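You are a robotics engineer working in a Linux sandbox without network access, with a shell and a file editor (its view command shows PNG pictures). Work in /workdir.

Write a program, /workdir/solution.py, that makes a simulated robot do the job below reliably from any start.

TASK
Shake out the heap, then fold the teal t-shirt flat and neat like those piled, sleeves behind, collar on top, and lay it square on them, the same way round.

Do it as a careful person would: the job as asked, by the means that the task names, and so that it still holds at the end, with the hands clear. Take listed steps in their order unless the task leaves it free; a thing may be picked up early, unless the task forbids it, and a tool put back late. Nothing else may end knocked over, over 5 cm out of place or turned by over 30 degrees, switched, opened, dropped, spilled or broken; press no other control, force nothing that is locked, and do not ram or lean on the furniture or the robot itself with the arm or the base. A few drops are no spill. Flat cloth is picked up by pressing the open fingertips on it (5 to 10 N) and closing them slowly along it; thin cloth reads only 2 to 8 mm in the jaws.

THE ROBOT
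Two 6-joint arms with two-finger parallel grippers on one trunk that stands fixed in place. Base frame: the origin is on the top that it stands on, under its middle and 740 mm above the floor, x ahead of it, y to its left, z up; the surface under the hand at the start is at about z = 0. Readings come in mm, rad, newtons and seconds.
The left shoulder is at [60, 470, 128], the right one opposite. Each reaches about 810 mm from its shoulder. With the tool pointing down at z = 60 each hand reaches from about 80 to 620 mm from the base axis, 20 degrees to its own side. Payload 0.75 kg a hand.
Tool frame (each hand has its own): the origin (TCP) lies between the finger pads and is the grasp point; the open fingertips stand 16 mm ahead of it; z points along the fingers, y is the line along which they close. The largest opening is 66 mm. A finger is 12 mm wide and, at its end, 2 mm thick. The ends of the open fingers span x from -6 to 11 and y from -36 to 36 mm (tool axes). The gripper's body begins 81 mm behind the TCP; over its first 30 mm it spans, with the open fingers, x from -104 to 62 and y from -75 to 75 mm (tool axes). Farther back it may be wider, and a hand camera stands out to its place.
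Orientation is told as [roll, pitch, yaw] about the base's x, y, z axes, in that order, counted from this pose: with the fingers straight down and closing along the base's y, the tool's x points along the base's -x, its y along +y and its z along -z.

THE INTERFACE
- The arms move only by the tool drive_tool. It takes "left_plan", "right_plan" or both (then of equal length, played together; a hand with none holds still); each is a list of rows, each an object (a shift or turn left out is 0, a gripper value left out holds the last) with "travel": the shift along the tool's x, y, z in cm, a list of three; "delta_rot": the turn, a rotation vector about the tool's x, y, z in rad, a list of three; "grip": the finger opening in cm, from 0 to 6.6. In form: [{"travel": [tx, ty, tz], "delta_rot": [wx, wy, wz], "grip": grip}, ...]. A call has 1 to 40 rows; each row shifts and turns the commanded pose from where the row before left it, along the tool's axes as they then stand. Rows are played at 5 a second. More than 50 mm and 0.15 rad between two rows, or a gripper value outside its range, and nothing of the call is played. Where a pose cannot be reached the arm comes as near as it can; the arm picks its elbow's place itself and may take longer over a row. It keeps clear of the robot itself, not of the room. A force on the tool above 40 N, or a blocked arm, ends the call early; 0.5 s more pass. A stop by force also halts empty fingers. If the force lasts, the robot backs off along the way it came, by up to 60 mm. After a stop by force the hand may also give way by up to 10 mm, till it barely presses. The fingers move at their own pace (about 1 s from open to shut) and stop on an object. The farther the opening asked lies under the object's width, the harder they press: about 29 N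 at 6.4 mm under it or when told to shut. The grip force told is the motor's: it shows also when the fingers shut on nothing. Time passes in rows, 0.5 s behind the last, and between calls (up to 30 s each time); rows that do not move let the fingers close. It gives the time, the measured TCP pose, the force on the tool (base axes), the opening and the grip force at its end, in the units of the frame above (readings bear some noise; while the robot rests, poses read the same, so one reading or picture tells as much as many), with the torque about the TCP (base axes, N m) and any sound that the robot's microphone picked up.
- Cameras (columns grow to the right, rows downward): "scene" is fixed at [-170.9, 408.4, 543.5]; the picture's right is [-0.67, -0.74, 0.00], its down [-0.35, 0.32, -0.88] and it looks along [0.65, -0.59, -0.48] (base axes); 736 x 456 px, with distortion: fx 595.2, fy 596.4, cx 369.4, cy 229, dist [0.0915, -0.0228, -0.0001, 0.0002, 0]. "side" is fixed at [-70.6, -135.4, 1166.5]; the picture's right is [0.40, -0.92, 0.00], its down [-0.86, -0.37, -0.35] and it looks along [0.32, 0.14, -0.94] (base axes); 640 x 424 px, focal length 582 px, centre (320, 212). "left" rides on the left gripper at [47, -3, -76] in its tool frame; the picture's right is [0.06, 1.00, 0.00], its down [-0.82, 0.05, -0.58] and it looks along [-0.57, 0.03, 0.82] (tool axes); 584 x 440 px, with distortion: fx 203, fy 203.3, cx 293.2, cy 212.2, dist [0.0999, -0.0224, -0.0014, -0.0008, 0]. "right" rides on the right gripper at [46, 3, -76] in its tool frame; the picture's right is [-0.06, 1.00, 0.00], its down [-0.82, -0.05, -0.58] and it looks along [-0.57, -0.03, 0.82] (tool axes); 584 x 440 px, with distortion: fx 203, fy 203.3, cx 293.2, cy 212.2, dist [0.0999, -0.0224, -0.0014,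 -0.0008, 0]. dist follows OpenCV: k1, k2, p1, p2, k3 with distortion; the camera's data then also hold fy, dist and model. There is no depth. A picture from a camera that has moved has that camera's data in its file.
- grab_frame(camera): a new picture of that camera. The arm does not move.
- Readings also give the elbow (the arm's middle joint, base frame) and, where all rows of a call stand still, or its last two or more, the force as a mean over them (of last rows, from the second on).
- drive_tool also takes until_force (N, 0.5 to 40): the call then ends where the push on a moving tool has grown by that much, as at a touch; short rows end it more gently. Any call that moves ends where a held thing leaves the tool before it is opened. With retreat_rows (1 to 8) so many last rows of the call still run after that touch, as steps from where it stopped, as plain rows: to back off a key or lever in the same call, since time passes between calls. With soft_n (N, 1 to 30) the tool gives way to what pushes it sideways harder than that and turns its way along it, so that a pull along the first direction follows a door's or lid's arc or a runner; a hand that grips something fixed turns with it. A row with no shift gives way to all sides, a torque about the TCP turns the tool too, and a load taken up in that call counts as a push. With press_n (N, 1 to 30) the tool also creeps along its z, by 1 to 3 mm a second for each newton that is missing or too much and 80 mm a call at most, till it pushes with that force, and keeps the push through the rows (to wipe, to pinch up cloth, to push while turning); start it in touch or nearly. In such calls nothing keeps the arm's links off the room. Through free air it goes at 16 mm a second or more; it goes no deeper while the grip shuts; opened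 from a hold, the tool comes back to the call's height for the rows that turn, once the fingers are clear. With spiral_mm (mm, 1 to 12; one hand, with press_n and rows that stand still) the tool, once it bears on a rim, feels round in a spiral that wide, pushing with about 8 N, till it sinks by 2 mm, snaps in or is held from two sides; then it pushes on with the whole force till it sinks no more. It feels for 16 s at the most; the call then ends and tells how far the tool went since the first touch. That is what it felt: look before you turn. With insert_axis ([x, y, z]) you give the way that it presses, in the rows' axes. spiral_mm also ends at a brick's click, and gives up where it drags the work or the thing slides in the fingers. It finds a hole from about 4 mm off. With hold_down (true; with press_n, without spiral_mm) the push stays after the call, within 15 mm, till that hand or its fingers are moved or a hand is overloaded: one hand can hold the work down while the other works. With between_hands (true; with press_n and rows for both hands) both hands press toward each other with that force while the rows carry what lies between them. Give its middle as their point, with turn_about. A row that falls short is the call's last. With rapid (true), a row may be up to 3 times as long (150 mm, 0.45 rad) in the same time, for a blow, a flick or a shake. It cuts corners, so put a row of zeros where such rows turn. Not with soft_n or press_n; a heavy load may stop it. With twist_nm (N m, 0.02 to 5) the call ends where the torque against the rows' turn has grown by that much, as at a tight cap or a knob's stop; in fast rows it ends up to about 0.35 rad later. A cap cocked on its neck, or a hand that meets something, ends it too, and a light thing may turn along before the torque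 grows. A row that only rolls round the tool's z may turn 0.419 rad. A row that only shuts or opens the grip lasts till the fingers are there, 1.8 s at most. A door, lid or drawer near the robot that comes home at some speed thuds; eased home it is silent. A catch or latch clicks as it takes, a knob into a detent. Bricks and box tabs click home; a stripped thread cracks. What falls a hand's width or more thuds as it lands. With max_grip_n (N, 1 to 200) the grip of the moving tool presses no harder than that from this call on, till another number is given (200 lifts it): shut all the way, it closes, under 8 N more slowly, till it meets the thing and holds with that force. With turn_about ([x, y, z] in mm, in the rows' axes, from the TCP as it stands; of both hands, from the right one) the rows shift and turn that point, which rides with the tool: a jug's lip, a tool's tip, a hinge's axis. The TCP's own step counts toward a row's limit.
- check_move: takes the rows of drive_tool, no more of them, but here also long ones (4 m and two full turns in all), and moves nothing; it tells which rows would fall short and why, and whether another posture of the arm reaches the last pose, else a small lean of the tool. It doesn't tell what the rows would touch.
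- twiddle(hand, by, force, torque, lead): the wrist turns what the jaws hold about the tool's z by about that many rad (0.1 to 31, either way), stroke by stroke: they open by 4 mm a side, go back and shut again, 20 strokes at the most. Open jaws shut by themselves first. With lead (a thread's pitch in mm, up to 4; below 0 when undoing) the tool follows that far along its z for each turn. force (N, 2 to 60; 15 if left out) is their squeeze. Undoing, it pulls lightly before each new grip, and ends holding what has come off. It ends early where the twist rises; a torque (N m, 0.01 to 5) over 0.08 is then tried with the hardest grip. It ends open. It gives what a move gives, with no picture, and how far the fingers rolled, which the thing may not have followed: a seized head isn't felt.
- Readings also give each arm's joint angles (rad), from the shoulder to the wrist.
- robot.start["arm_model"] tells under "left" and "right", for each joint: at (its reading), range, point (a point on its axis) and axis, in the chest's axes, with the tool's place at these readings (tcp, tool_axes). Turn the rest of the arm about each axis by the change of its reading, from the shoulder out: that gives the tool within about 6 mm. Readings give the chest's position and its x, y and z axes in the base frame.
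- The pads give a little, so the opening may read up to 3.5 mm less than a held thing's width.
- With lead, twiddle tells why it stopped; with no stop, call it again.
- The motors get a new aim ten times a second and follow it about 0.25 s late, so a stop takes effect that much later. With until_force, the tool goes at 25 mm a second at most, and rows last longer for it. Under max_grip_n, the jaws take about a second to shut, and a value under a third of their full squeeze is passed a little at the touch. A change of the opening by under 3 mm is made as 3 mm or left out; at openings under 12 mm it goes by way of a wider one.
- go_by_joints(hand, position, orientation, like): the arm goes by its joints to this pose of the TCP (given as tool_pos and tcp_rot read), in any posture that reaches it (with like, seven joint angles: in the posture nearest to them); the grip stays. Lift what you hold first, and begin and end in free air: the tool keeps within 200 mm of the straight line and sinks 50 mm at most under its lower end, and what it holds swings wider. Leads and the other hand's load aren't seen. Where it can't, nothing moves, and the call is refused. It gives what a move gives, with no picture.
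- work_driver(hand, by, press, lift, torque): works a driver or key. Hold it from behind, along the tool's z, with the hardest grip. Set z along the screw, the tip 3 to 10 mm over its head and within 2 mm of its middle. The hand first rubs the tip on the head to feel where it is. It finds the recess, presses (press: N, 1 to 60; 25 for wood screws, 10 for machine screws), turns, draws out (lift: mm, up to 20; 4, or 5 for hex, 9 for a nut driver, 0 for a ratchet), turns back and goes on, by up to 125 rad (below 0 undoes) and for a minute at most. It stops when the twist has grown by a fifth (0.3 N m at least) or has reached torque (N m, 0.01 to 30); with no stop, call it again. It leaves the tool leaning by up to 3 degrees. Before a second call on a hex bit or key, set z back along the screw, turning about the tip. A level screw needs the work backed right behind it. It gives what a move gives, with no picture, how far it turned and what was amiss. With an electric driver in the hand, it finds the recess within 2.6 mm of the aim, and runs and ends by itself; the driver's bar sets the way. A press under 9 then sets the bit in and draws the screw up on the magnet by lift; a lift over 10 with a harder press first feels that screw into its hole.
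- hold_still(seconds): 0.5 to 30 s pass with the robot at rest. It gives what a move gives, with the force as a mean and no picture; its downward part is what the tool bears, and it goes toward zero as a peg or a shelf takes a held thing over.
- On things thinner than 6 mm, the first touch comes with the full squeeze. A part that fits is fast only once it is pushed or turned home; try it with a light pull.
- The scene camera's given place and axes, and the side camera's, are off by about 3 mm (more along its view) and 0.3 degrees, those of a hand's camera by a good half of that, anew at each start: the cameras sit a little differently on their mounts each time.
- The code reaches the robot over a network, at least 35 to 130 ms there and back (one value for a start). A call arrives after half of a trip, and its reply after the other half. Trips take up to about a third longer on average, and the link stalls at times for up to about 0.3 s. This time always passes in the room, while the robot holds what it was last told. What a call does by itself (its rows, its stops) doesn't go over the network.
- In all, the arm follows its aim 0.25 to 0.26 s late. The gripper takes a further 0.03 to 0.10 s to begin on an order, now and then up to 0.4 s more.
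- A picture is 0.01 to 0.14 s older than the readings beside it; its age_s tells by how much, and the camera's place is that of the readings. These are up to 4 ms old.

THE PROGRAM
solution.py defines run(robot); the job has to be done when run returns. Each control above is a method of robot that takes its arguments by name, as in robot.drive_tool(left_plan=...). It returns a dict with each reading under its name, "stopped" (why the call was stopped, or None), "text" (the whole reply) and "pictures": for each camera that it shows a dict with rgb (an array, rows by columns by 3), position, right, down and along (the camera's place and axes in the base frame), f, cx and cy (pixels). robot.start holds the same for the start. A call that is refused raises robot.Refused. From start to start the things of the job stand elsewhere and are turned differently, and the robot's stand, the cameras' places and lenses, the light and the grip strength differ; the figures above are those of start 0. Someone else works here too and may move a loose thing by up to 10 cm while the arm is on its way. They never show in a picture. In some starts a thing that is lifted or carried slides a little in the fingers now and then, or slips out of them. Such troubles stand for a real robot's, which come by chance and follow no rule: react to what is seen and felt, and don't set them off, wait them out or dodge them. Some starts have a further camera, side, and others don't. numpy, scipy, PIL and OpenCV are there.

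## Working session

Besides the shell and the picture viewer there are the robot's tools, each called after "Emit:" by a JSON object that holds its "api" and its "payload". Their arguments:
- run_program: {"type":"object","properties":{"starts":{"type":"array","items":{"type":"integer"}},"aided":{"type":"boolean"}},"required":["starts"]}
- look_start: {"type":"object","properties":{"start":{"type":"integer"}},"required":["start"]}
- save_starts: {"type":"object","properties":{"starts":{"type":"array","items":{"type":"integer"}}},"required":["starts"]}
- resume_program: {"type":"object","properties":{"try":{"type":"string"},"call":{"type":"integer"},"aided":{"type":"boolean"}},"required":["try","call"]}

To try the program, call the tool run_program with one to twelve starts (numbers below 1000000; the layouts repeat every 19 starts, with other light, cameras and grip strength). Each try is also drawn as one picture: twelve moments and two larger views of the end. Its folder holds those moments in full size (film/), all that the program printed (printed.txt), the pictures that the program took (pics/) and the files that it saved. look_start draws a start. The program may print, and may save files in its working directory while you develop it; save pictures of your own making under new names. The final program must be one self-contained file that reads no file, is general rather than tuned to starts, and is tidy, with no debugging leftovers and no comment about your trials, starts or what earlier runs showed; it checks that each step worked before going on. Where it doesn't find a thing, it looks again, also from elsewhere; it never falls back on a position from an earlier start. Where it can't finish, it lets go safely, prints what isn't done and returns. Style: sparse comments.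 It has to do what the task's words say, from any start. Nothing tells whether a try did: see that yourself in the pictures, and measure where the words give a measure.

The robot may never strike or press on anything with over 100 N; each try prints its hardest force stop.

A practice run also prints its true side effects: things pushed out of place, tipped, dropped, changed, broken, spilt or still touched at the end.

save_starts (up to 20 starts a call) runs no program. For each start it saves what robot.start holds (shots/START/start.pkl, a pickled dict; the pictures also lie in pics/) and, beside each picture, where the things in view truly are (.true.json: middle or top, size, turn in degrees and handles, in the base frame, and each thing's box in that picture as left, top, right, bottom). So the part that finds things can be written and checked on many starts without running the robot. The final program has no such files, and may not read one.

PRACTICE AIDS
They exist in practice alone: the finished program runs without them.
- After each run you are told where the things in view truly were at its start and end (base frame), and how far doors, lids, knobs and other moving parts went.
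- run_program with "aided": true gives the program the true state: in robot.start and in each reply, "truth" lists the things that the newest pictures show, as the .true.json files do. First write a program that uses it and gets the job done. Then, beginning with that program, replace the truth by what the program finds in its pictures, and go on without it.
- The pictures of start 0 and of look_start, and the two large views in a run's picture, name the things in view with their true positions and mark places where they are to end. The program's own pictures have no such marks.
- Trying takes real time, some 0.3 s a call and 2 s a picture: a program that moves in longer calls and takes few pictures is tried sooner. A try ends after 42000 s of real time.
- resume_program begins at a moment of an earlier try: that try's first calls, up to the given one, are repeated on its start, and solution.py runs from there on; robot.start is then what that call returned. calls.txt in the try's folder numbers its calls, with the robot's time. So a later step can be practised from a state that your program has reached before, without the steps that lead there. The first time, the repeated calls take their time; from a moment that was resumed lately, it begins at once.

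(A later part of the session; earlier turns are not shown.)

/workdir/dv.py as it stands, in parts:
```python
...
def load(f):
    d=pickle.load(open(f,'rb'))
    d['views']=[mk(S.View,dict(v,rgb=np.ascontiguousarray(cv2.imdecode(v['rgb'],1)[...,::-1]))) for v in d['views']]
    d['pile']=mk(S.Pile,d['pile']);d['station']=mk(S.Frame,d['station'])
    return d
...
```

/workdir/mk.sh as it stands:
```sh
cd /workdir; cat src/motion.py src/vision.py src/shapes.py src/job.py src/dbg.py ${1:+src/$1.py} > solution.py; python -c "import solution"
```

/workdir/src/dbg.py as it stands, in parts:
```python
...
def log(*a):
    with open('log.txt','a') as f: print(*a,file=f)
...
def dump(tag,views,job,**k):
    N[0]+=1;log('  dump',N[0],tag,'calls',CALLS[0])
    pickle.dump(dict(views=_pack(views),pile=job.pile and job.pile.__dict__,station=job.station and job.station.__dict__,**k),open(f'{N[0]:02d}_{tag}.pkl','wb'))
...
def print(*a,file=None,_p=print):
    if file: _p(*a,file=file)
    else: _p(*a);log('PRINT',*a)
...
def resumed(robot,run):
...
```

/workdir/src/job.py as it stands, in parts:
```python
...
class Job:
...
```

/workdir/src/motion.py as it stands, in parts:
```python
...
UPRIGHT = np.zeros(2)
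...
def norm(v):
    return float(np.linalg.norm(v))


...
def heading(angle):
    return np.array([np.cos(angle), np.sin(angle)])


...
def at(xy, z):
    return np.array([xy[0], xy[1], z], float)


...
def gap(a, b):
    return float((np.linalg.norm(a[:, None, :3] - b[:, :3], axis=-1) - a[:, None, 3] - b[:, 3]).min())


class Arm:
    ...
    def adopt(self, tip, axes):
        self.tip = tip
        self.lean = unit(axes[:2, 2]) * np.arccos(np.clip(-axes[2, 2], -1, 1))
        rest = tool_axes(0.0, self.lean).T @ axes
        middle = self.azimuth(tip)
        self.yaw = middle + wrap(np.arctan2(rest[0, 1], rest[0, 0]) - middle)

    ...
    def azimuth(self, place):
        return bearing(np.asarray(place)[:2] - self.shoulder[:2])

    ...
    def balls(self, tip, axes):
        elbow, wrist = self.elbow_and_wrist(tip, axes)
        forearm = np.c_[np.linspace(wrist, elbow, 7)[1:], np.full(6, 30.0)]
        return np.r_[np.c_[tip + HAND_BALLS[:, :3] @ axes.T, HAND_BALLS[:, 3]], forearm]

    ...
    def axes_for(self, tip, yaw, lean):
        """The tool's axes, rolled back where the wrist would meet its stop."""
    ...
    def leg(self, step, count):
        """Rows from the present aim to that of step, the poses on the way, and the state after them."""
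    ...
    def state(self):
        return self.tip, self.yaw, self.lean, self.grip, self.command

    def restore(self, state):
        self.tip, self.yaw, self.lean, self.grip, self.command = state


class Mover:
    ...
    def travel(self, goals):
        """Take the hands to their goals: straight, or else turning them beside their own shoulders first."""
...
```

View /workdir/v/a.png

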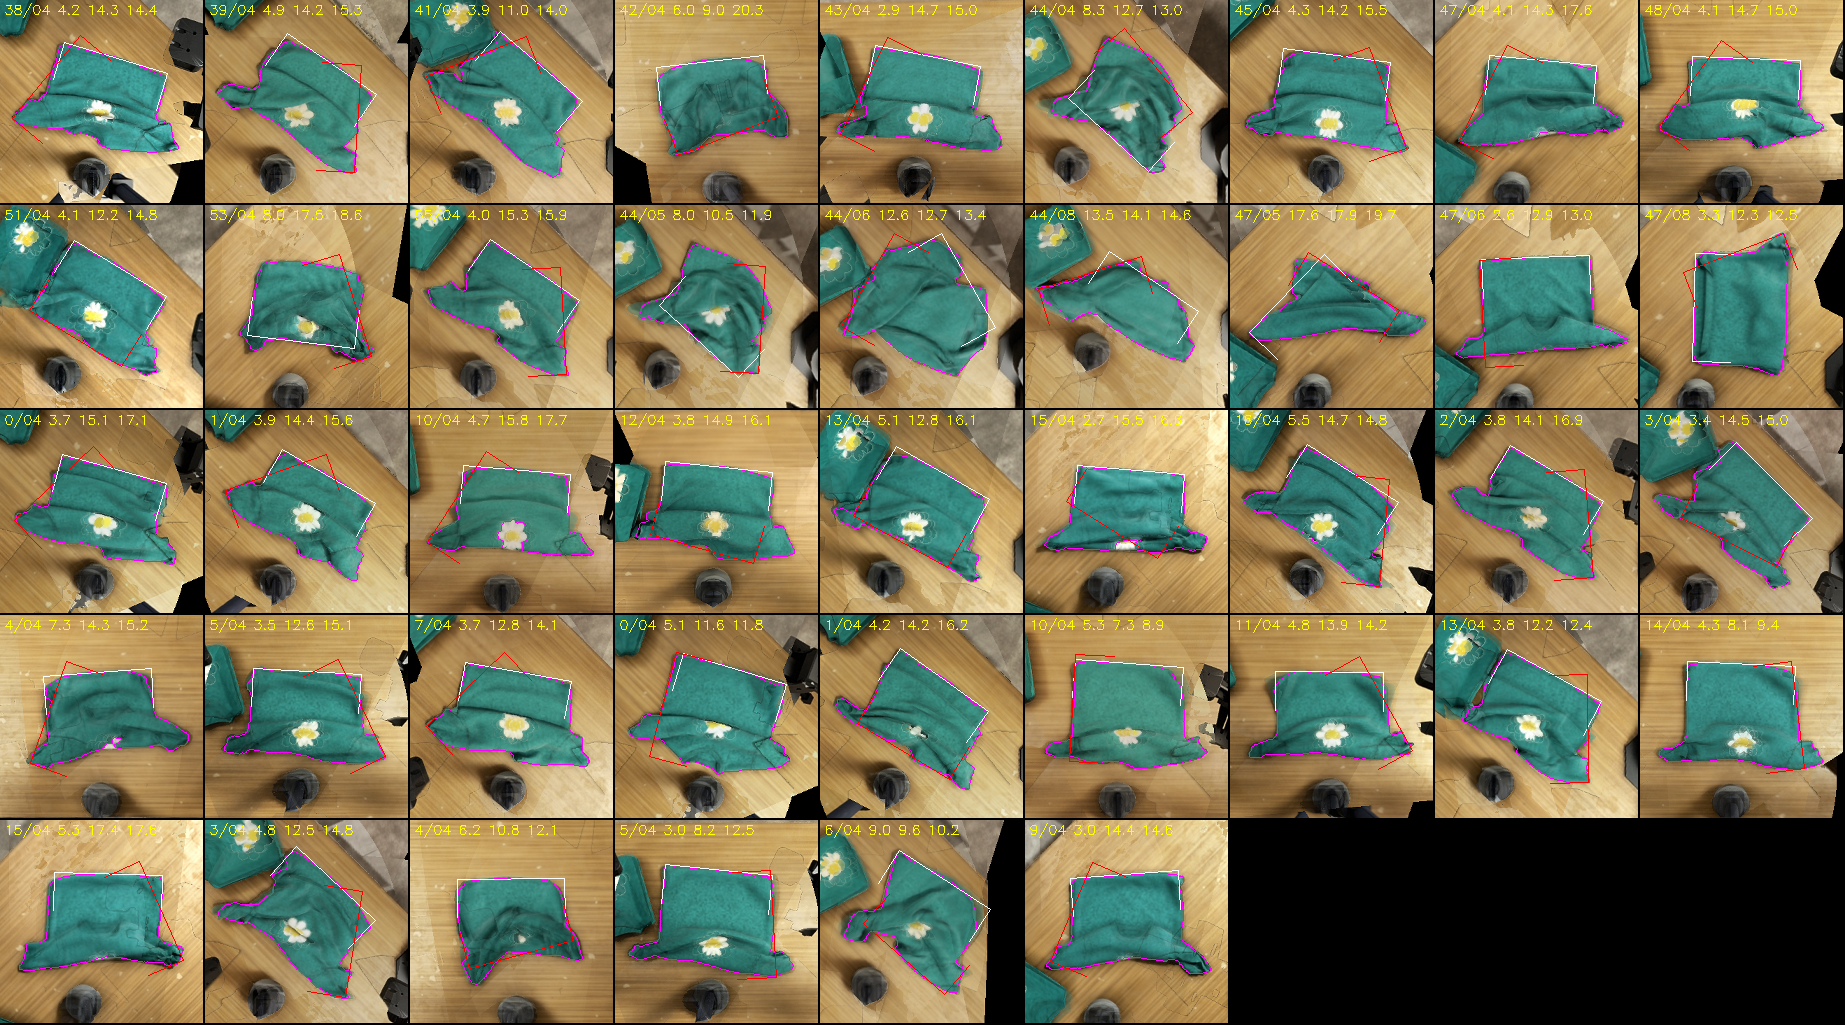

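```bash
cd /workdir && sed -n 18,82p runs/024_start44/log.txt | cut -c1-200; echo; grep -n 'SETBACK\|PRINT\|TEXT' runs/024_start*/log.txt | cut -c1-260; sed -n 84,95p runs/024_start41/log.txt | cut -c1-220
```

```text
< view_closely 4 views
  dump 1 close calls 33
< find_pile 4 views
pile Pile([310.8 133.6],-62.8,222x185x36,fl [330.6  96. ]) station Frame([ 34.2 -58.8],-32.0) (array([ 0.5,  0.1, -0.8, -2. ,  2.5,  0.9]), array([ 8.3, -0.2, -0.5])) (array([-1. , -0.5,  0.6,  2.3, -
  dump 2 survey calls 33
> observe call 33 []
  reg 120(10,4.4)
  go 34 t60 real 174  | l [161. 135. 360.] e [ 1. -2. -6.] F [ 3. -9.  9.] o 66.0 | r [ 118. -276.  360.] e [ 1. -1. -5.] F [ 1. -1. -4.] o 66.0
< observe Sight(29612,white 0)
  dump 3 look calls 37
> spread call 37 []
< plan_grasps [{left:{yaw:-1.86, lean:[-0. -0.], grip:45.00}, right:{yaw:1.28, lean:[0.1 0.3], grip:45.00}}, 12.67]
> pinch call 37 [{left:G([215.7  19.8],163,sp -0.3), right:G([ 151.7 -194. ],163,sp -0.3)}]
< plan_grasps [{left:{yaw:-1.86, lean:[-0. -0.], grip:45.00}, right:{yaw:1.28, lean:[0.1 0.3], grip:45.00}}, 12.67]
  reg 119(10,3.6) 180(4,3.4)
  go 38 t63 real 186  | l [216.  20. 135.] e [ 1.  6. -8.] F [-4. 12. -1.] o 45.0 | r [ 152. -194.  135.] e [ 1. -1.  1.] F [-0.  3.  6.] o 45.0
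  reg 17(6,2.9) 24(1,1.1)
  go 42 t65 real 191  | l [216.  20.  40.] e [ 4.  4. -1.] F [ 1. -1.  5.] o 45.0 | r [ 152. -194.   40.] e [ 1. -1.  1.] F [1. 0. 6.] o 45.0
  go 43 t66 real 200  | l [216.  20.  -2.] e [2. 1. 2.] F [ 2. -2. 11.] o 45.2 | r [ 152. -194.    5.] e [1. 1. 2.] F [2. 1. 5.] o 45.0
  go 44 t67 real 212  | r [ 152. -194.    3.] e [0. 1. 1.] F [1. 2. 5.] o 45.0
  go 45 t68 real 223  | r [ 152. -194.    1.] e [0. 1. 2.] F [ 0. -2. 14.] o 45.0
  go 46 t70 real 269  | l [216.  20.  -2.] e [-3. -1.  2.] F [-2.  3.  7.] o 2.2 | r [ 152. -194.    1.] e [-8.  4.  1.] F [-9. -4. 14.] o 2.2
  go 47 t74 real 319  | l [280.   1. 440.] e [ -5. -11. -19.] F [ 0. -1. -3.] o 2.1 | r [ 211. -240.  440.] e [-2.  3. -6.] F [ -4.  -4. -12.] o 2.2
  go 48 t74 real 331  | l [287.  25. 440.] e [ -4. -11. -12.] F [  6. -12.   8.] o 2.1 | r [ 204. -264.  440.] e [-0.  5. -1.] F [ 4.  6. 10.] o 2.2
  go 49 t76 real 353  | l [284.  14. 440.] e [-4. -6. -8.] F [  7. -14.  12.] o 2.1 | r [ 207. -253.  440.] e [ 1.  7. -5.] F [-0. -0. -8.] o 2.2
  go 50 t78 real 382  | l [ 425. -115.  405.] e [ -6.  -3. -10.] F [-10.  14.  -9.] o 2.1 | r [ 292. -359.  405.] e [-4.  1.  2.] F [1. 0. 6.] o 2.1
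  go 51 t80 real 400  | l [ 425. -115.  405.] e [ -6.  -4. -10.] F [-11.  15.  -9.] o 2.1 | r [ 292. -359.  405.] e [-4.  1.  2.] F [0. 1. 5.] o 2.1
  go 52 t84 real 442  | l [158.  32.  70.] e [-1.  0. -2.] F [ 1. -1.  4.] o 2.1 | r [  24. -212.   70.] e [ 1. -1. -2.] F [-0.  1.  5.] o 2.1
  go 53 t85 real 461  | l [158.  32. 160.] e [ -3.   2. -17.] F [ 0. -2. -6.] o 45.0 | r [  24. -212.  160.] e [  2.  -2. -11.] F [ 1.  2. -6.] o 45.1
> observe call 53 []
  go 54 t87 real 467  | l [161. 135. 360.] e [ -4.  -3. -10.] F [ 1.  0. -7.] o 66.0 | r [ 117. -276.  360.] e [-2.  2. -5.] F [ -1.  -3. -10.] o 66.0
< observe Sight(73276,white 4480)
  dump 4 look calls 57
> spread call 57 []
< plan_grasps [{left:{yaw:-2.49, lean:[0.2 0.1], grip:45.00}, right:{yaw:0.65, lean:[0.2 0.2], grip:45.00}}, 30.99]
> pinch call 57 [{left:G([256.1 -21.8],127,sp 0.4), right:G([ -10.2 -224.4],127,sp 0.4)}]
< plan_grasps [{left:{yaw:-2.49, lean:[0.2 0.1], grip:45.00}, right:{yaw:0.65, lean:[0.2 0.2], grip:45.00}}, 30.99]
  reg 96(9,3.5) 138(4,2.7)
  go 58 t92 real 473  | l [256. -22. 135.] e [ 0.  4. -8.] F [-6. 20. -5.] o 45.0 | r [ -10. -224.  135.] e [ 5. -3. -1.] F [-1.  2.  5.] o 45.0
  reg 17(12,3.5) 23(4,4.2)
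  go 62 t94 real 477  | l [256. -22.  40.] e [ 2.  2. -3.] F [ 1. -2.  5.] o 45.0 | r [ -10. -224.   40.] e [ 3. -2. -1.] F [-1.  2.  5.] o 45.0
  go 63 t95 real 485  | l [256. -22.  -3.] e [2. 3. 1.] F [ 2. -7. 10.] o 45.5 | r [ -10. -224.    5.] e [ 1.  2. -0.] F [-2.  1.  7.] o 45.0
  go 64 t95 real 495  | r [ -10. -224.    4.] e [1. 2. 0.] F [-1.  1. 13.] o 45.3
  go 65 t98 real 531  | l [256. -22.  -3.] e [-0.  3.  1.] F [-1. -4. 13.] o 0.0 | r [ -10. -224.    4.] e [2. 3. 1.] F [ 1. -2. 15.] o 1.8
  go 66 t99 real 545  | l [256. -22.  60.] e [ -2.   5. -22.] F [-0. -2. -5.] o 45.0
  go 67 t100 real 554  | l [254. -28.  40.] e [ 2.  5. -5.] F [-5. 16.  1.] o 45.0
  go 68 t101 real 571  | l [254. -28.  -4.] e [-0. -3.  1.] F [ 0. -5. 10.] o 45.5
  go 69 t102 real 581  | l [254. -28.  -7.] e [ 0. -3.  4.] F [  1. -10.  14.] o 45.8
  go 70 t104 real 619  | l [254. -28.  -7.] e [-3. -2.  4.] F [-2.  2. 15.] o 0.0
  go 71 t105 real 634  | l [254. -28.  60.] e [ -2.   0. -21.] F [ 1. -2. -6.] o 45.3
  go 72 t106 real 644  | l [252. -35.  40.] e [-0.  0. -5.] F [-4. 19. -0.] o 45.3
  go 73 t107 real 665  | l [252. -35.  -4.] e [ 1. -5.  2.] F [  2. -10.  11.] o 44.7
  go 74 t108 real 676  | l [252. -35.  -7.] e [ 1. -5.  5.] F [  4. -12.  13.] o 44.7
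  go 75 t108 real 687  | l [252. -35. -10.] e [ 1. -6.  8.] F [ 2. -9. 14.] o 44.6
  go 76 t111 real 722  | l [252. -35. -10.] e [ 5. -7.  9.] F [ 2. -5. 12.] o 0.0
  SETBACK pinch a hand has no cloth
PRINT a hand has no cloth
> recover call 76 []
  go 77 t114 real 755  | l [252. -35. 140.] e [ -3.  -3. -20.] F [-0. -1. -5.] o 40.0 | r [ -10. -224.  140.] e [  1.  -2. -10.] F [ 1.  1. -8.] o 39.8
> observe call 77 []
  go 78 t116 real 758  | l [199.  67. 360.] e [ -5. -11. -14.] F [ 1. -3. -4.] o 66.0 | r [ 129. -293.  360.] e [-5.  3. -4.] F [ -1.  -4. -10.] o 65.8
< observe Sight(74436,white 4280)
  dump 5 look calls 81
> spread call 81 []
< plan_grasps [{left:{yaw:-0.85, lean:[ 0.2 -0.2], grip:45.00}, right:{yaw:2.29, lean:[-0.2  0.2], grip:45.00}}, 5.54]

runs/024_start41/log.txt:87:  TEXT 82 25 rows right hand out of reach, approached as far as the arm can: row 24 (row 24: the arm would meet the robot's body; short by 18.0 mm and 0.0 rad)
runs/024_start41/log.txt:88:  TEXT 83 1 rows right hand out of reach, approached as far as the arm can: row 1 (row 1: the arm would meet the robot's body; short by 35.0 mm and 0.017 rad)
runs/024_start41/log.txt:91:  SETBACK lay_flat out of reach, approached as far as the arm can: row 1 (row 1: the arm would meet the robot's body
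runs/024_start41/log.txt:92:PRINT out of reach, approached as far as the arm can: row 1 (row 1: the arm would meet the robot's body
runs/024_start41/log.txt:94:  TEXT 84 4 rows right hand out of reach, approached as far as the arm can: row 1 (row 1: the arm would meet the robot's body; short by 1.0 mm and 0.052 rad)
runs/024_start41/log.txt:95:  TEXT 85 3 rows right hand out of reach, approached as far as the arm can: row 1 (row 1: the arm would meet the robot's body; short by 32.0 mm and 0.017 rad)
runs/024_start41/log.txt:98:  SETBACK recover out of reach, approached as far as the arm can: row 1 (row 1: the arm would meet the robot's body
runs/024_start44/log.txt:73:  SETBACK pinch a hand has no cloth
runs/024_start44/log.txt:74:PRINT a hand has no cloth
runs/024_start44/log.txt:120:  SETBACK spread a hand has no cloth
runs/024_start44/log.txt:121:PRINT a hand has no cloth
runs/024_start44/log.txt:128:  TEXT 119 32 rows left hand out of reach, approached as far as the arm can: row 14 (row 14: the arm is stretched; short by 27.0 mm and 0.14 rad)
runs/024_start44/log.txt:129:  TEXT 120 17 rows left hand out of reach, approached as far as the arm can: row 1 (row 1: the arm is stretched; short by 12.0 mm and 0.122 rad)
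runs/024_start45/log.txt:146:  TEXT 125 5 rows stopped in row 2 (left hand): the arm was blocked (hand on the robot's body); the commanded pose is now the measured one
runs/024_start53/log.txt:271:  TEXT 221 18 rows left hand out of reach, approached as far as the arm can: row 18 (row 18: the arm would meet the robot's body; short by 15.0 mm and 0.07 rad)
runs/024_start55/log.txt:232:  SETBACK fold_side a side is not folded
runs/024_start55/log.txt:233:PRINT a side is not folded
  go 79 t113 real 812  | l [325. -82. 485.] e [ -1. -11. -18.] F [ 2. -4. -1.] o 2.0 | r [ 156. -255.  485.] e [-4. -3.  0.] F [  1.  -4. -13.] o 2.2
  go 80 t114 real 819  | l [325. -82. 485.] e [ -1. -11. -18.] F [ 1. -3. -0.] o 2.0 | r [ 156. -255.  485.] e [-4. -3.  0.] F [  1.  -4. -13.] o 2.2
  go 81 t116 real 837  | l [325. -82. 485.] e [ -0. -12. -20.] F [ 2. -4. -4.] o 2.0 | r [ 156. -255.  485.] e [-6.  1. -1.] F [ -1.  -4. -13.] o 2.2
  TEXT 82 25 rows right hand out of reach, approached as far as the arm can: row 24 (row 24: the arm would meet the robot's body; short by 18.0 mm and 0.0 rad)
  TEXT 83 1 rows right hand out of reach, approached as far as the arm can: row 1 (row 1: the arm would meet the robot's body; short by 35.0 mm and 0.017 rad)
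  go 83 t122 real 901  | l [182.  58.  16.] e [0. 0. 0.] F [  5. -10.  -4.] o 2.0 | r [  34. -136.   33.] e [0. 0. 0.] F [ 4. -8.  2.] o 2.2
  go 83 t122 real 901  | l [182.  58.  16.] e [0. 0. 0.] F [  5. -10.  -4.] o 2.0 | r [  34. -136.   33.] e [0. 0. 0.] F [ 4. -8.  2.] o 2.2
  SETBACK lay_flat out of reach, approached as far as the arm can: row 1 (row 1: the arm would meet the robot's body
PRINT out of reach, approached as far as the arm can: row 1 (row 1: the arm would meet the robot's body
> recover call 83 []
  TEXT 84 4 rows right hand out of reach, approached as far as the arm can: row 1 (row 1: the arm would meet the robot's body; short by 1.0 mm and 0.052 rad)
  TEXT 85 3 rows right hand out of reach, approached as far as the arm can: row 1 (row 1: the arm would meet the robot's body; short by 32.0 mm and 0.017 rad)
```

```bash
cd /workdir && python dv.py 4 1.4 300 024_start44/03 024_start44/04 024_start44/05 024_start44/06 024_start42/07 024_start41/04 024_start47/04 024_start47/05
```

```text
(no output)
```

View /workdir/v/a.png

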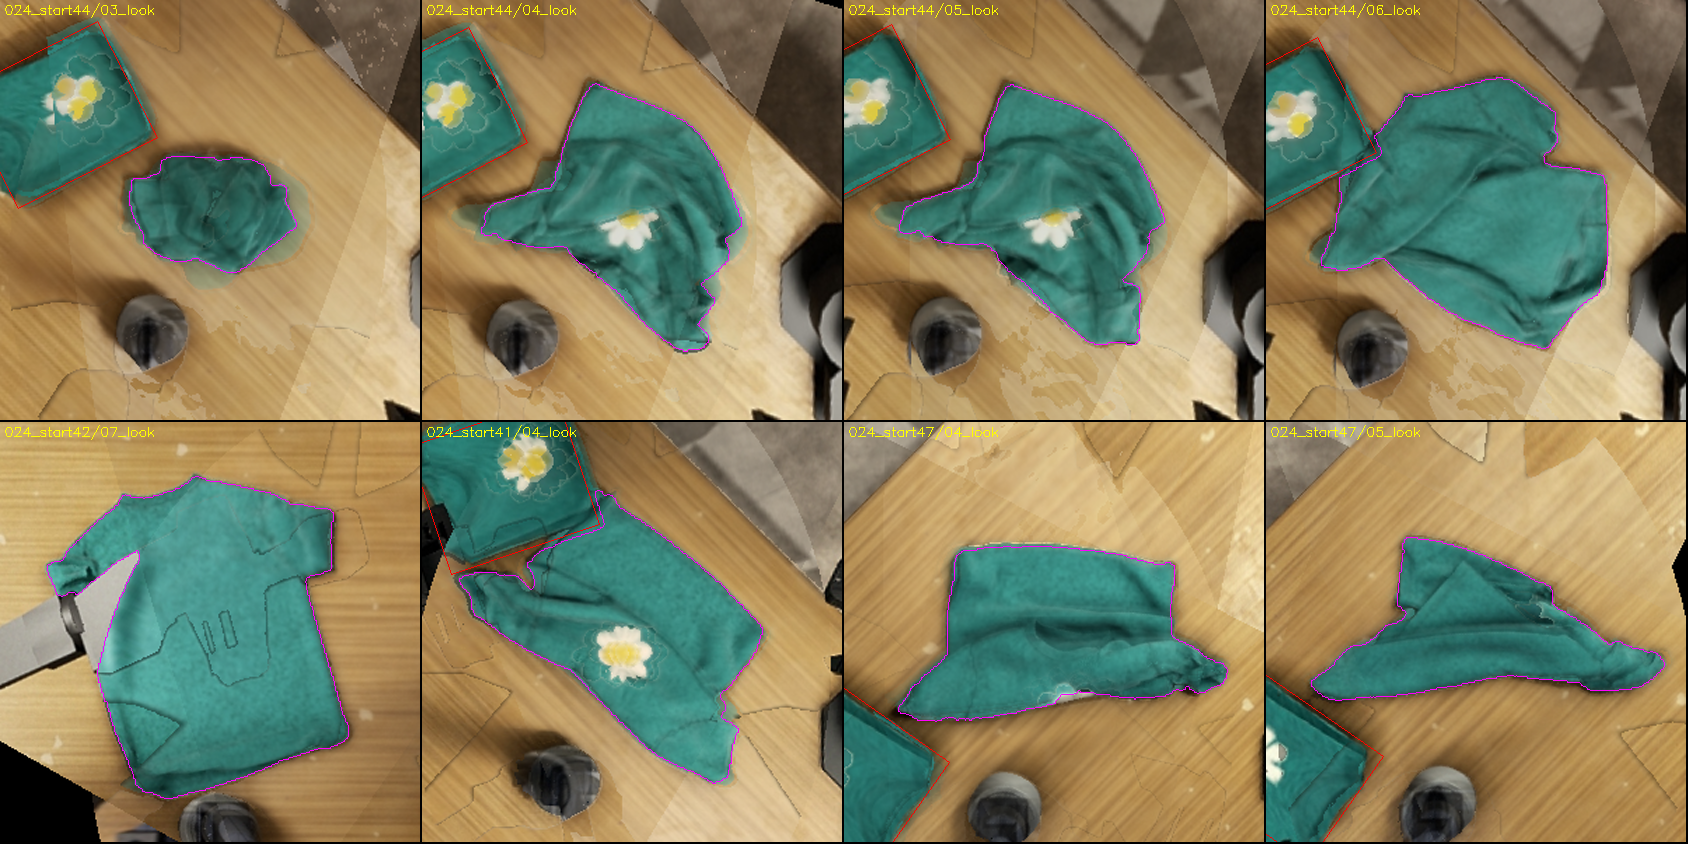

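```bash
cd /workdir && grep -n '^[<>] \(find_hem\|spread\|lay_flat\|shirt_frame\|observe\|hem_c\)' runs/024_start47/log.txt | cut -c1-160 | head -20; python - <<'E'
import re,glob,numpy as np
for f in sorted(glob.glob('runs/02[14]*/log.txt')+glob.glob('runs/018*/log.txt')):
    seq=[];
    for l in open(f):
        m=re.findall(r'[lr] \[([^\]]*)\] e \[([^\]]*)\] F \[([^\]]*)\]',l)
        if len(m)==2:
            (a,ea,fa),(b,eb,fb)=[[np.array(x.split(),float) for x in k] for k in m]
            if a[2]==440:
                u=(a-b)/np.linalg.norm(a-b);seq.append(f'{np.linalg.norm(a-b)/2:.0f}:{-(ea-eb)@u/2:.0f}({-(fa-fb)@u/2:.0f})');continue
        if seq: print(f[5:-8],*seq);seq=[]
E
```

```text
23:> observe call 33 []
26:< observe Sight(30100,white 0)
28:> spread call 37 []
50:> observe call 56 []
56:< observe Sight(78264,white 0)
58:> spread call 68 []
82:> observe call 89 []
84:< observe Sight(60180,white 1424)
86:> spread call 93 []
112:> observe call 116 []
114:< observe Sight(91940,white 0)
116:> hem_corners call 120 [Frame([408.8 -54.1],-177.5)]
117:< hem_corners [G([ 406.2 -200.7],137,sp 0.0), G([391.1  95.9],-133,sp 0.0)]
118:< find_hem {left:G([391.1  95.9],-133,sp 0.0), right:G([ 406.2 -200.7],137,sp 0.0)}
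119:> lay_flat call 120 [{left:G([391.1  95.9],-133,sp 0.0), right:G([ 406.2 -200.7],137,sp 0.0)}]
136:> observe call 133 []
138:< observe Sight(135748,white 6864)
140:< shirt_frame Frame([113.1 -77. ],4.5)
141:> hem_corners call 137 [Frame([113.8 -77.5],4.2)]
142:< hem_corners [G([115.9  67.1],-41,sp 0.0), G([ 140.5 -227.7],49,sp 0.0)]
018_start0 125:-2(-1) 150:1(6) 175:1(5) 190:0(5) 203:-1(7) 214:-0(4) 214:-1(0)
018_start0 150:-3(-3) 150:-3(-1) 175:-0(5) 190:-1(6) 203:-1(7) 214:-1(4) 214:-1(3)
018_start0 150:-3(-2) 150:-3(-2) 175:-1(6) 190:-1(6) 203:-1(6) 214:-1(7) 214:-2(1)
018_start0 150:-4(-2) 150:-3(-2) 175:-0(5) 190:-0(6) 203:-1(4) 214:-0(5) 214:-2(0)
018_start1 125:-2(-1) 150:0(4) 174:-1(6) 190:-0(4) 203:-1(3) 214:-2(-1) 214:-3(0)
018_start1 150:-4(-2) 150:-3(-2) 174:-2(5) 190:-2(5) 203:-1(4) 214:-3(1) 214:-3(-1)
018_start1 150:-3(-3) 150:-2(-3) 174:0(5) 190:-0(4) 203:0(5) 214:-2(-1) 214:-2(-1)
018_start10 125:-3(-3) 150:-0(7) 175:-0(6) 190:-3(4) 203:-3(4) 214:-4(5) 214:-2(2)
018_start10 150:-0(-7) 150:-0(-5) 175:3(6) 190:4(9) 203:3(8) 214:3(7) 214:-1(2)
018_start10 150:-3(-7) 150:-3(-5) 175:0(8) 190:1(6) 203:2(4) 214:1(3) 214:0(0)
018_start11 125:-2(-1) 150:1(9) 175:1(7) 190:0(9) 203:0(8) 214:1(8) 214:-2(6)
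018_start11 150:-4(-7) 150:-3(-6) 175:1(6) 190:-0(8) 203:-0(7) 214:0(7) 214:-4(5)
018_start11 150:-4(-7) 150:-4(-8) 175:-1(3) 190:-1(8) 203:-1(9) 214:-0(7) 214:0(6)
018_start11 150:-3(-7) 150:-3(-4) 175:-0(5) 190:-0(8) 203:-1(8) 214:-1(8) 214:-3(6)
018_start13 125:3(2) 150:5(2) 175:5(5) 190:3(2) 203:4(6) 214:3(1) 214:4(3)
018_start13 150:1(2) 150:1(1) 175:3(6) 190:3(6) 203:2(3) 214:2(-0) 214:2(2)
018_start14 125:-1(-2) 150:2(10) 175:2(10) 190:2(8) 203:2(6) 214:0(5) 214:-1(6)
018_start14 150:-3(-7) 150:-3(-1) 175:2(9) 190:1(7) 203:1(4) 214:0(4) 214:-1(3)
018_start14 150:-1(-7) 150:-1(-7) 175:2(2) 190:2(7) 203:2(6) 214:2(7) 214:3(1)
018_start14 150:-2(-1) 150:-2(3) 175:1(7) 190:0(7) 203:-0(6) 214:-1(7) 214:-2(2)
018_start15 125:2(-5) 150:5(11) 175:4(3) 190:4(5) 203:4(6) 214:4(8) 214:5(3)
018_start15 150:5(3) 150:5(3) 175:7(6) 165:6(3)
018_start15 150:4(-8) 150:4(-7) 175:8(8) 165:5(-2)
018_start15 150:3(-8) 150:3(-6) 175:8(10) 165:4(1)
018_start3 125:4(-0) 150:6(6) 175:5(6) 190:5(3) 203:5(4) 214:4(-1) 214:3(-1)
018_start3 150:3(1) 150:4(-0) 175:6(7) 190:6(5) 203:6(6) 214:4(-1) 214:3(-1)
018_start4 125:3(-1) 150:6(9) 141:8(3)
018_start4 150:-5(4) 150:-4(2) 175:-1(9) 190:-2(8) 203:-2(6) 214:-1(7) 214:-3(2)
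018_start5 125:-0(3) 150:1(4) 175:2(5) 190:1(8) 203:1(6) 214:1(6) 214:2(4)
018_start5 150:-6(-3) 150:-6(-4) 175:-3(5) 190:-4(3) 203:-4(3) 214:-5(2) 214:-5(4)
018_start6 125:5(-2) 150:7(9) 140:7(4)
018_start6 150:2(-0) 150:2(0) 175:6(9) 190:5(9) 203:5(5) 214:4(-2) 214:6(2)
018_start6 150:5(0) 150:6(-0) 175:7(7) 165:3(6)
018_start6 150:6(1) 150:6(-0) 141:9(1)
018_start6 150:5(-1) 150:5(-1) 175:7(9) 166:9(6)
018_start9 125:2(4) 150:4(2) 175:2(7) 190:3(6) 203:1(5) 214:2(2) 214:0(5)
018_start9 150:-2(2) 150:-1(2) 175:-1(3) 190:-0(7) 203:-1(4) 214:-1(7) 214:-2(6)
018_start9 150:-2(1) 150:-2(-1) 175:-1(6) 190:-2(2) 203:-3(7) 214:-3(6) 214:-3(2)
021_start0 125:-3(-2) 150:0(10) 175:-0(6) 190:-1(2) 203:-1(6) 214:-1(6) 214:-1(0)
021_start0 150:-0(-3) 150:0(-3) 175:4(5) 190:5(7) 203:8(9) 192:4(3)
021_start1 125:-3(0) 150:-1(4) 175:-2(3) 190:-2(4) 203:-2(2) 214:-3(-2) 214:-4(-1)
021_start10 125:-5(-4) 150:-1(10) 175:-3(8) 190:-1(8) 203:-2(8) 214:-2(6) 214:-4(2)
021_start12 125:-1(-0) 150:-0(10) 175:-1(8) 190:0(5) 203:-1(8) 214:-1(3) 214:-1(0)
021_start12 150:-3(-2)
021_start12 150:-3(-3)
021_start12 175:-1(6)
021_start12 190:-1(6)
021_start12 203:1(8)
021_start12 214:4(8)
021_start12 214:1(6)
021_start12 150:-6(-2)
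021_start12 150:-6(-3)
021_start12 175:-4(6)
021_start12 190:-5(5)
021_start12 203:-5(7)
021_start12 214:-5(5)
021_start12 214:-7(1)
021_start13 125:4(-1) 150:6(9) 175:5(7) 190:4(3) 203:4(3) 214:3(3) 214:3(1)
021_start15 125:3(-2) 150:5(7) 175:5(10) 190:4(5) 203:4(4) 214:4(6) 214:6(4)
021_start16 125:-1(-1) 150:0(6) 175:0(3) 190:-1(2) 203:-1(4) 214:-2(1) 214:-4(1)
021_start16 150:-1(1) 150:-1(-0) 175:2(6) 190:1(5) 203:0(2) 214:-0(-0) 214:-2(-0)
021_start16 150:0(1) 150:0(-1) 175:2(3) 190:2(6) 203:2(5) 214:0(1) 214:0(1)
021_start16 150:1(1) 150:1(-1) 175:3(6) 190:3(5) 203:3(4) 214:1(-1) 214:2(0)
021_start16 150:-2(-1) 150:-2(-2) 175:1(6) 190:-0(4) 203:0(3) 214:-1(-1) 214:-4(-1)
021_start2 125:0(-1) 150:0(6) 175:-0(7) 190:-0(6) 203:0(4) 214:-1(2) 214:-1(0)
021_start2 150:-0(2) 150:0(-0) 175:4(8) 190:8(9) 179:4(2)
021_start2 150:1(-1) 150:2(-2) 175:4(6) 190:3(4) 203:4(5) 214:5(2) 214:1(2)
021_start3 125:3(-0) 150:5(7) 175:5(4) 190:5(5) 203:4(3) 214:3(-0) 214:2(-0)
021_start3 150:5(2) 150:5(4) 175:7(6) 166:5(2)
021_start4 125:3(-4) 150:6(6) 175:6(6) 190:6(6) 181:6(2)
021_start4 150:5(-5) 150:5(-3) 175:7(6) 164:8(5)
021_start4 150:5(-3) 150:6(-3) 175:7(9) 164:10(3)
021_start4 150:4(-3) 150:4(-4) 175:6(9) 165:8(1)
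021_start5 125:1(2) 150:2(9) 175:2(7) 190:1(3) 203:2(6) 214:2(7) 214:2(5)
021_start7 125:-0(-3) 150:2(8) 175:1(9) 190:1(5) 203:1(7) 214:0(7) 214:0(0)
021_start7 150:3(-0) 150:3(-2) 175:4(10) 190:5(8) 203:7(8) 194:6(2)
024_start38 125:-2(-4) 150:1(8) 175:1(7) 190:0(6) 203:1(7) 214:-0(5) 214:-2(0)
024_start39 125:-2(-2) 150:1(8) 175:-1(5) 190:-2(4) 203:-1(3) 214:-3(-1) 214:-3(-1)
024_start41 125:2(-2) 150:5(7) 175:4(4) 190:3(4) 203:3(5) 214:3(-1) 214:3(0)
024_start42 125:7(-4) 150:9(9) 138:10(6)
024_start43 125:-2(2) 150:-0(7) 175:0(6) 190:0(8) 203:0(4) 214:0(6) 214:-4(3)
024_start44 125:7(-2) 150:8(8) 139:7(6)
024_start44 132:8(4) 150:9(6) 139:8(2)
024_start44 150:5(2)
024_start44 144:-2(4) 150:1(7) 175:-1(8) 190:-1(8) 203:-1(8) 214:-2(4) 214:-2(2)
024_start44 150:1(4) 150:1(4) 175:3(5) 190:3(3) 203:3(3) 214:1(3) 214:1(5)
024_start44 150:-0(2) 150:-1(0) 175:0(5) 190:1(3) 203:0(7) 214:-1(6) 214:-5(2)
024_start44 150:-1(2) 150:-1(1) 175:2(5) 190:1(6) 203:1(6) 214:0(1) 214:0(4)
024_start45 125:-2(-3) 150:0(11) 175:0(5) 190:-0(6) 203:-1(7) 214:0(6) 214:-2(0)
024_start47 125:3(5) 150:4(5) 175:5(8) 190:4(5) 203:4(6) 214:5(6) 214:3(2)
024_start47 150:4(4) 150:4(7) 175:6(6) 190:4(8) 203:5(2) 214:5(3) 214:2(0)
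024_start47 150:-1(-2) 150:-1(-3) 175:1(5) 190:2(7) 203:2(6) 214:0(5) 214:-2(1)
024_start48 125:-3(-6) 150:1(10) 175:0(8) 190:-0(9) 203:-1(7) 214:-0(6) 214:1(2)
024_start51 125:4(1) 150:6(7) 175:5(4) 190:5(5) 203:5(3) 214:4(3) 214:2(1)
024_start53 125:5(-4) 150:6(7) 140:7(0)
024_start53 150:-0(-7) 150:1(-8) 175:5(10) 190:4(6) 203:5(8) 214:3(5) 214:2(6)
024_start55 125:3(-1) 150:5(8) 175:5(5) 190:4(5) 203:4(4) 214:3(-2) 214:2(1)
024_start55 150:3(-0) 150:3(1) 175:4(7) 190:5(7) 203:11(7) 189:4(3)
024_start55 150:1(0) 150:1(1) 175:3(4) 190:2(4) 203:3(4) 214:1(1) 214:2(-1)
024_start55 150:3(-1) 150:3(-0) 175:5(5) 190:6(5) 203:9(6) 191:3(2)
024_start55 150:0(0) 150:1(-0) 175:3(5) 190:3(4) 203:3(5) 214:1(0) 214:1(-0)
024_start55 150:-0(-2) 150:0(-1) 175:2(5) 190:2(4) 203:3(4) 214:2(1) 214:-2(-1)
```

```bash
cd /workdir && cat > src/e22.py <<'E'

def experiment(robot):
    j=Job(robot) if 'arm_model' in robot.start else resumed(robot,'024_start38');m=j.mover;rng=np.random.default_rng(1);out=[]
    for a in j.arms: a.errors[:]=0;a.adopt(*a.reading)
    m.travel({a:dict(tip=a.home,yaw=0.,lean=UPRIGHT) for a in j.arms})
    for r in j.arms[:1]:
      for kind,n in (('mast',700),('base',500)):
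        k=0
        while k<n:
            if kind=='mast': b=rng.uniform(-.6,2.6)*r.side;c=np.zeros(2);place=heading(b)*rng.uniform(80,220);z=rng.choice([5.,20.,60.,140.,260.,300.])
            else: b=rng.uniform(-2.9,.4)*r.side;c=r.shoulder[:2];place=c+heading(b)*rng.uniform(130,290);z=rng.choice([20.,60.,140.,260.,300.])
            yaw=r.azimuth(place)+rng.uniform(-2.7,2.7);lean=heading(rng.uniform(0,6.3))*rng.uniform(0,.7);tip=at(place,z)
            axes=r.axes_for(tip,yaw,lean);cl=gap(r.balls(tip,axes),r.fixed)
            if not -25<cl<(35 if kind=='mast' else 70): continue
            k+=1;st=r.state();rows=[]
            for step in (dict(tip=at(r.shoulder[:2]+heading(r.azimuth(place)/2)*300,300),yaw=yaw/2),dict(tip=at(place+heading(b)*110,z+30),yaw=yaw,lean=lean),dict(tip=tip)):
                rr,poses,s2=r.leg(step,1);rows+=rr;r.restore(s2)
            pose=r.command;r.restore(st)
            try: t=robot.check_move(**{r.name+'_plan':rows})['text']
            except robot.Refused as e: t='refused '+str(e)
            out.append((r.name,kind,pose,t))
    pickle.dump(out,open('mast.pkl','wb'))
E
./mk.sh e22
```

```text
(no output)
```

Emit:
{"api": "resume_program", "payload": {"try": "024_start38", "call": 167}}

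```text
start 38: the program ran to its end; ended at 315 s after 1201 calls; force stops 0; side effects: none; picture: runs/034_start38/film.png
truly, at the start (base frame, mm): teal t-shirt middle [247.0, 31.0, 32.0], its own corners (two of the hem, then the upper outer ends) [[301.0, -27.0, 1.0], [249.0, 24.0, 1.0], [292.0, 132.0, 1.0], [223.0, -60.0, 1.0]], the middle of its top edge [212.0, 110.0, 5.0], 21% lying open; folded teal t-shirt middle [506.0, 256.0, 31.0], turned 69.0 degrees; folded teal t-shirt middle [508.0, 253.0, 10.0], turned 67.0 degrees
truly, at the end (base frame, mm): teal t-shirt middle [351.0, -37.0, 15.0], its own corners (two of the hem, then the upper outer ends) [[433.0, -78.0, 26.0], [439.0, -8.0, 34.0], [337.0, -31.0, 23.0], [357.0, -85.0, 9.0]], the middle of its top edge [472.0, -61.0, 2.0], 28% lying open; folded teal t-shirt middle [506.0, 256.0, 31.0], turned 69.0 degrees; folded teal t-shirt middle [508.0, 253.0, 10.0], turned 67.0 degrees
```

```bash
cd /workdir; python - <<'E'
from dv import *
import re,collections
out=pickle.load(open(sorted(glob.glob('runs/03*/mast.pkl'))[-1],'rb'))
print(collections.Counter(re.sub(r'[-\d.]+','#',t)[:230] for *_,t in out).most_common(14))
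E
```

```text
[('every row is in reach', 876), ("left hand would fall short: row # (row #: the arm would meet the robot's body; short by # mm and # rad; no clear posture reaches the last pose from here; it does with the tool turned by [#, #, #] rad about the base axes)", 219), ("left hand would fall short: row # (row #: the arm would meet the robot's body; short by # mm and # rad; no clear posture reaches the last pose from here)", 83), ("left hand would fall short: row #, # (row #: the arm would meet the robot's body; short by # mm and # rad; another posture of the arm reaches the last pose)", 7), ("left hand would fall short: row # (row #: the arm would meet the robot's body; short by # mm and # rad; another posture of the arm reaches the last pose)", 4), ("left hand would fall short: row #, # (row #: the arm would meet the robot's body; short by # mm and # rad; no clear posture reaches the last pose from here; it does with the tool turned by [#, #, #] rad about the base axes)", 3), ("left hand would fall short: row #, # (row #: the arm would meet the robot's body; short by # mm and # rad; no clear posture reaches the last pose from here)", 2), ('left hand would fall short: row # (row #: joint # at its end (# is at the shoulder); short by # mm and # rad; no clear posture reaches the last pose from here; it does with the tool turned by [#, #, #] rad about the base axes)', 2), ('left hand would fall short: row # (row #: joint # at its end (# is at the shoulder); short by # mm and # rad; no clear posture reaches the last pose from here)', 2), ('left hand would fall short: row #, # (row #: joint # at its end (# is at the shoulder); short by # mm and # rad; no clear posture reaches the last pose from here)', 2)]
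```

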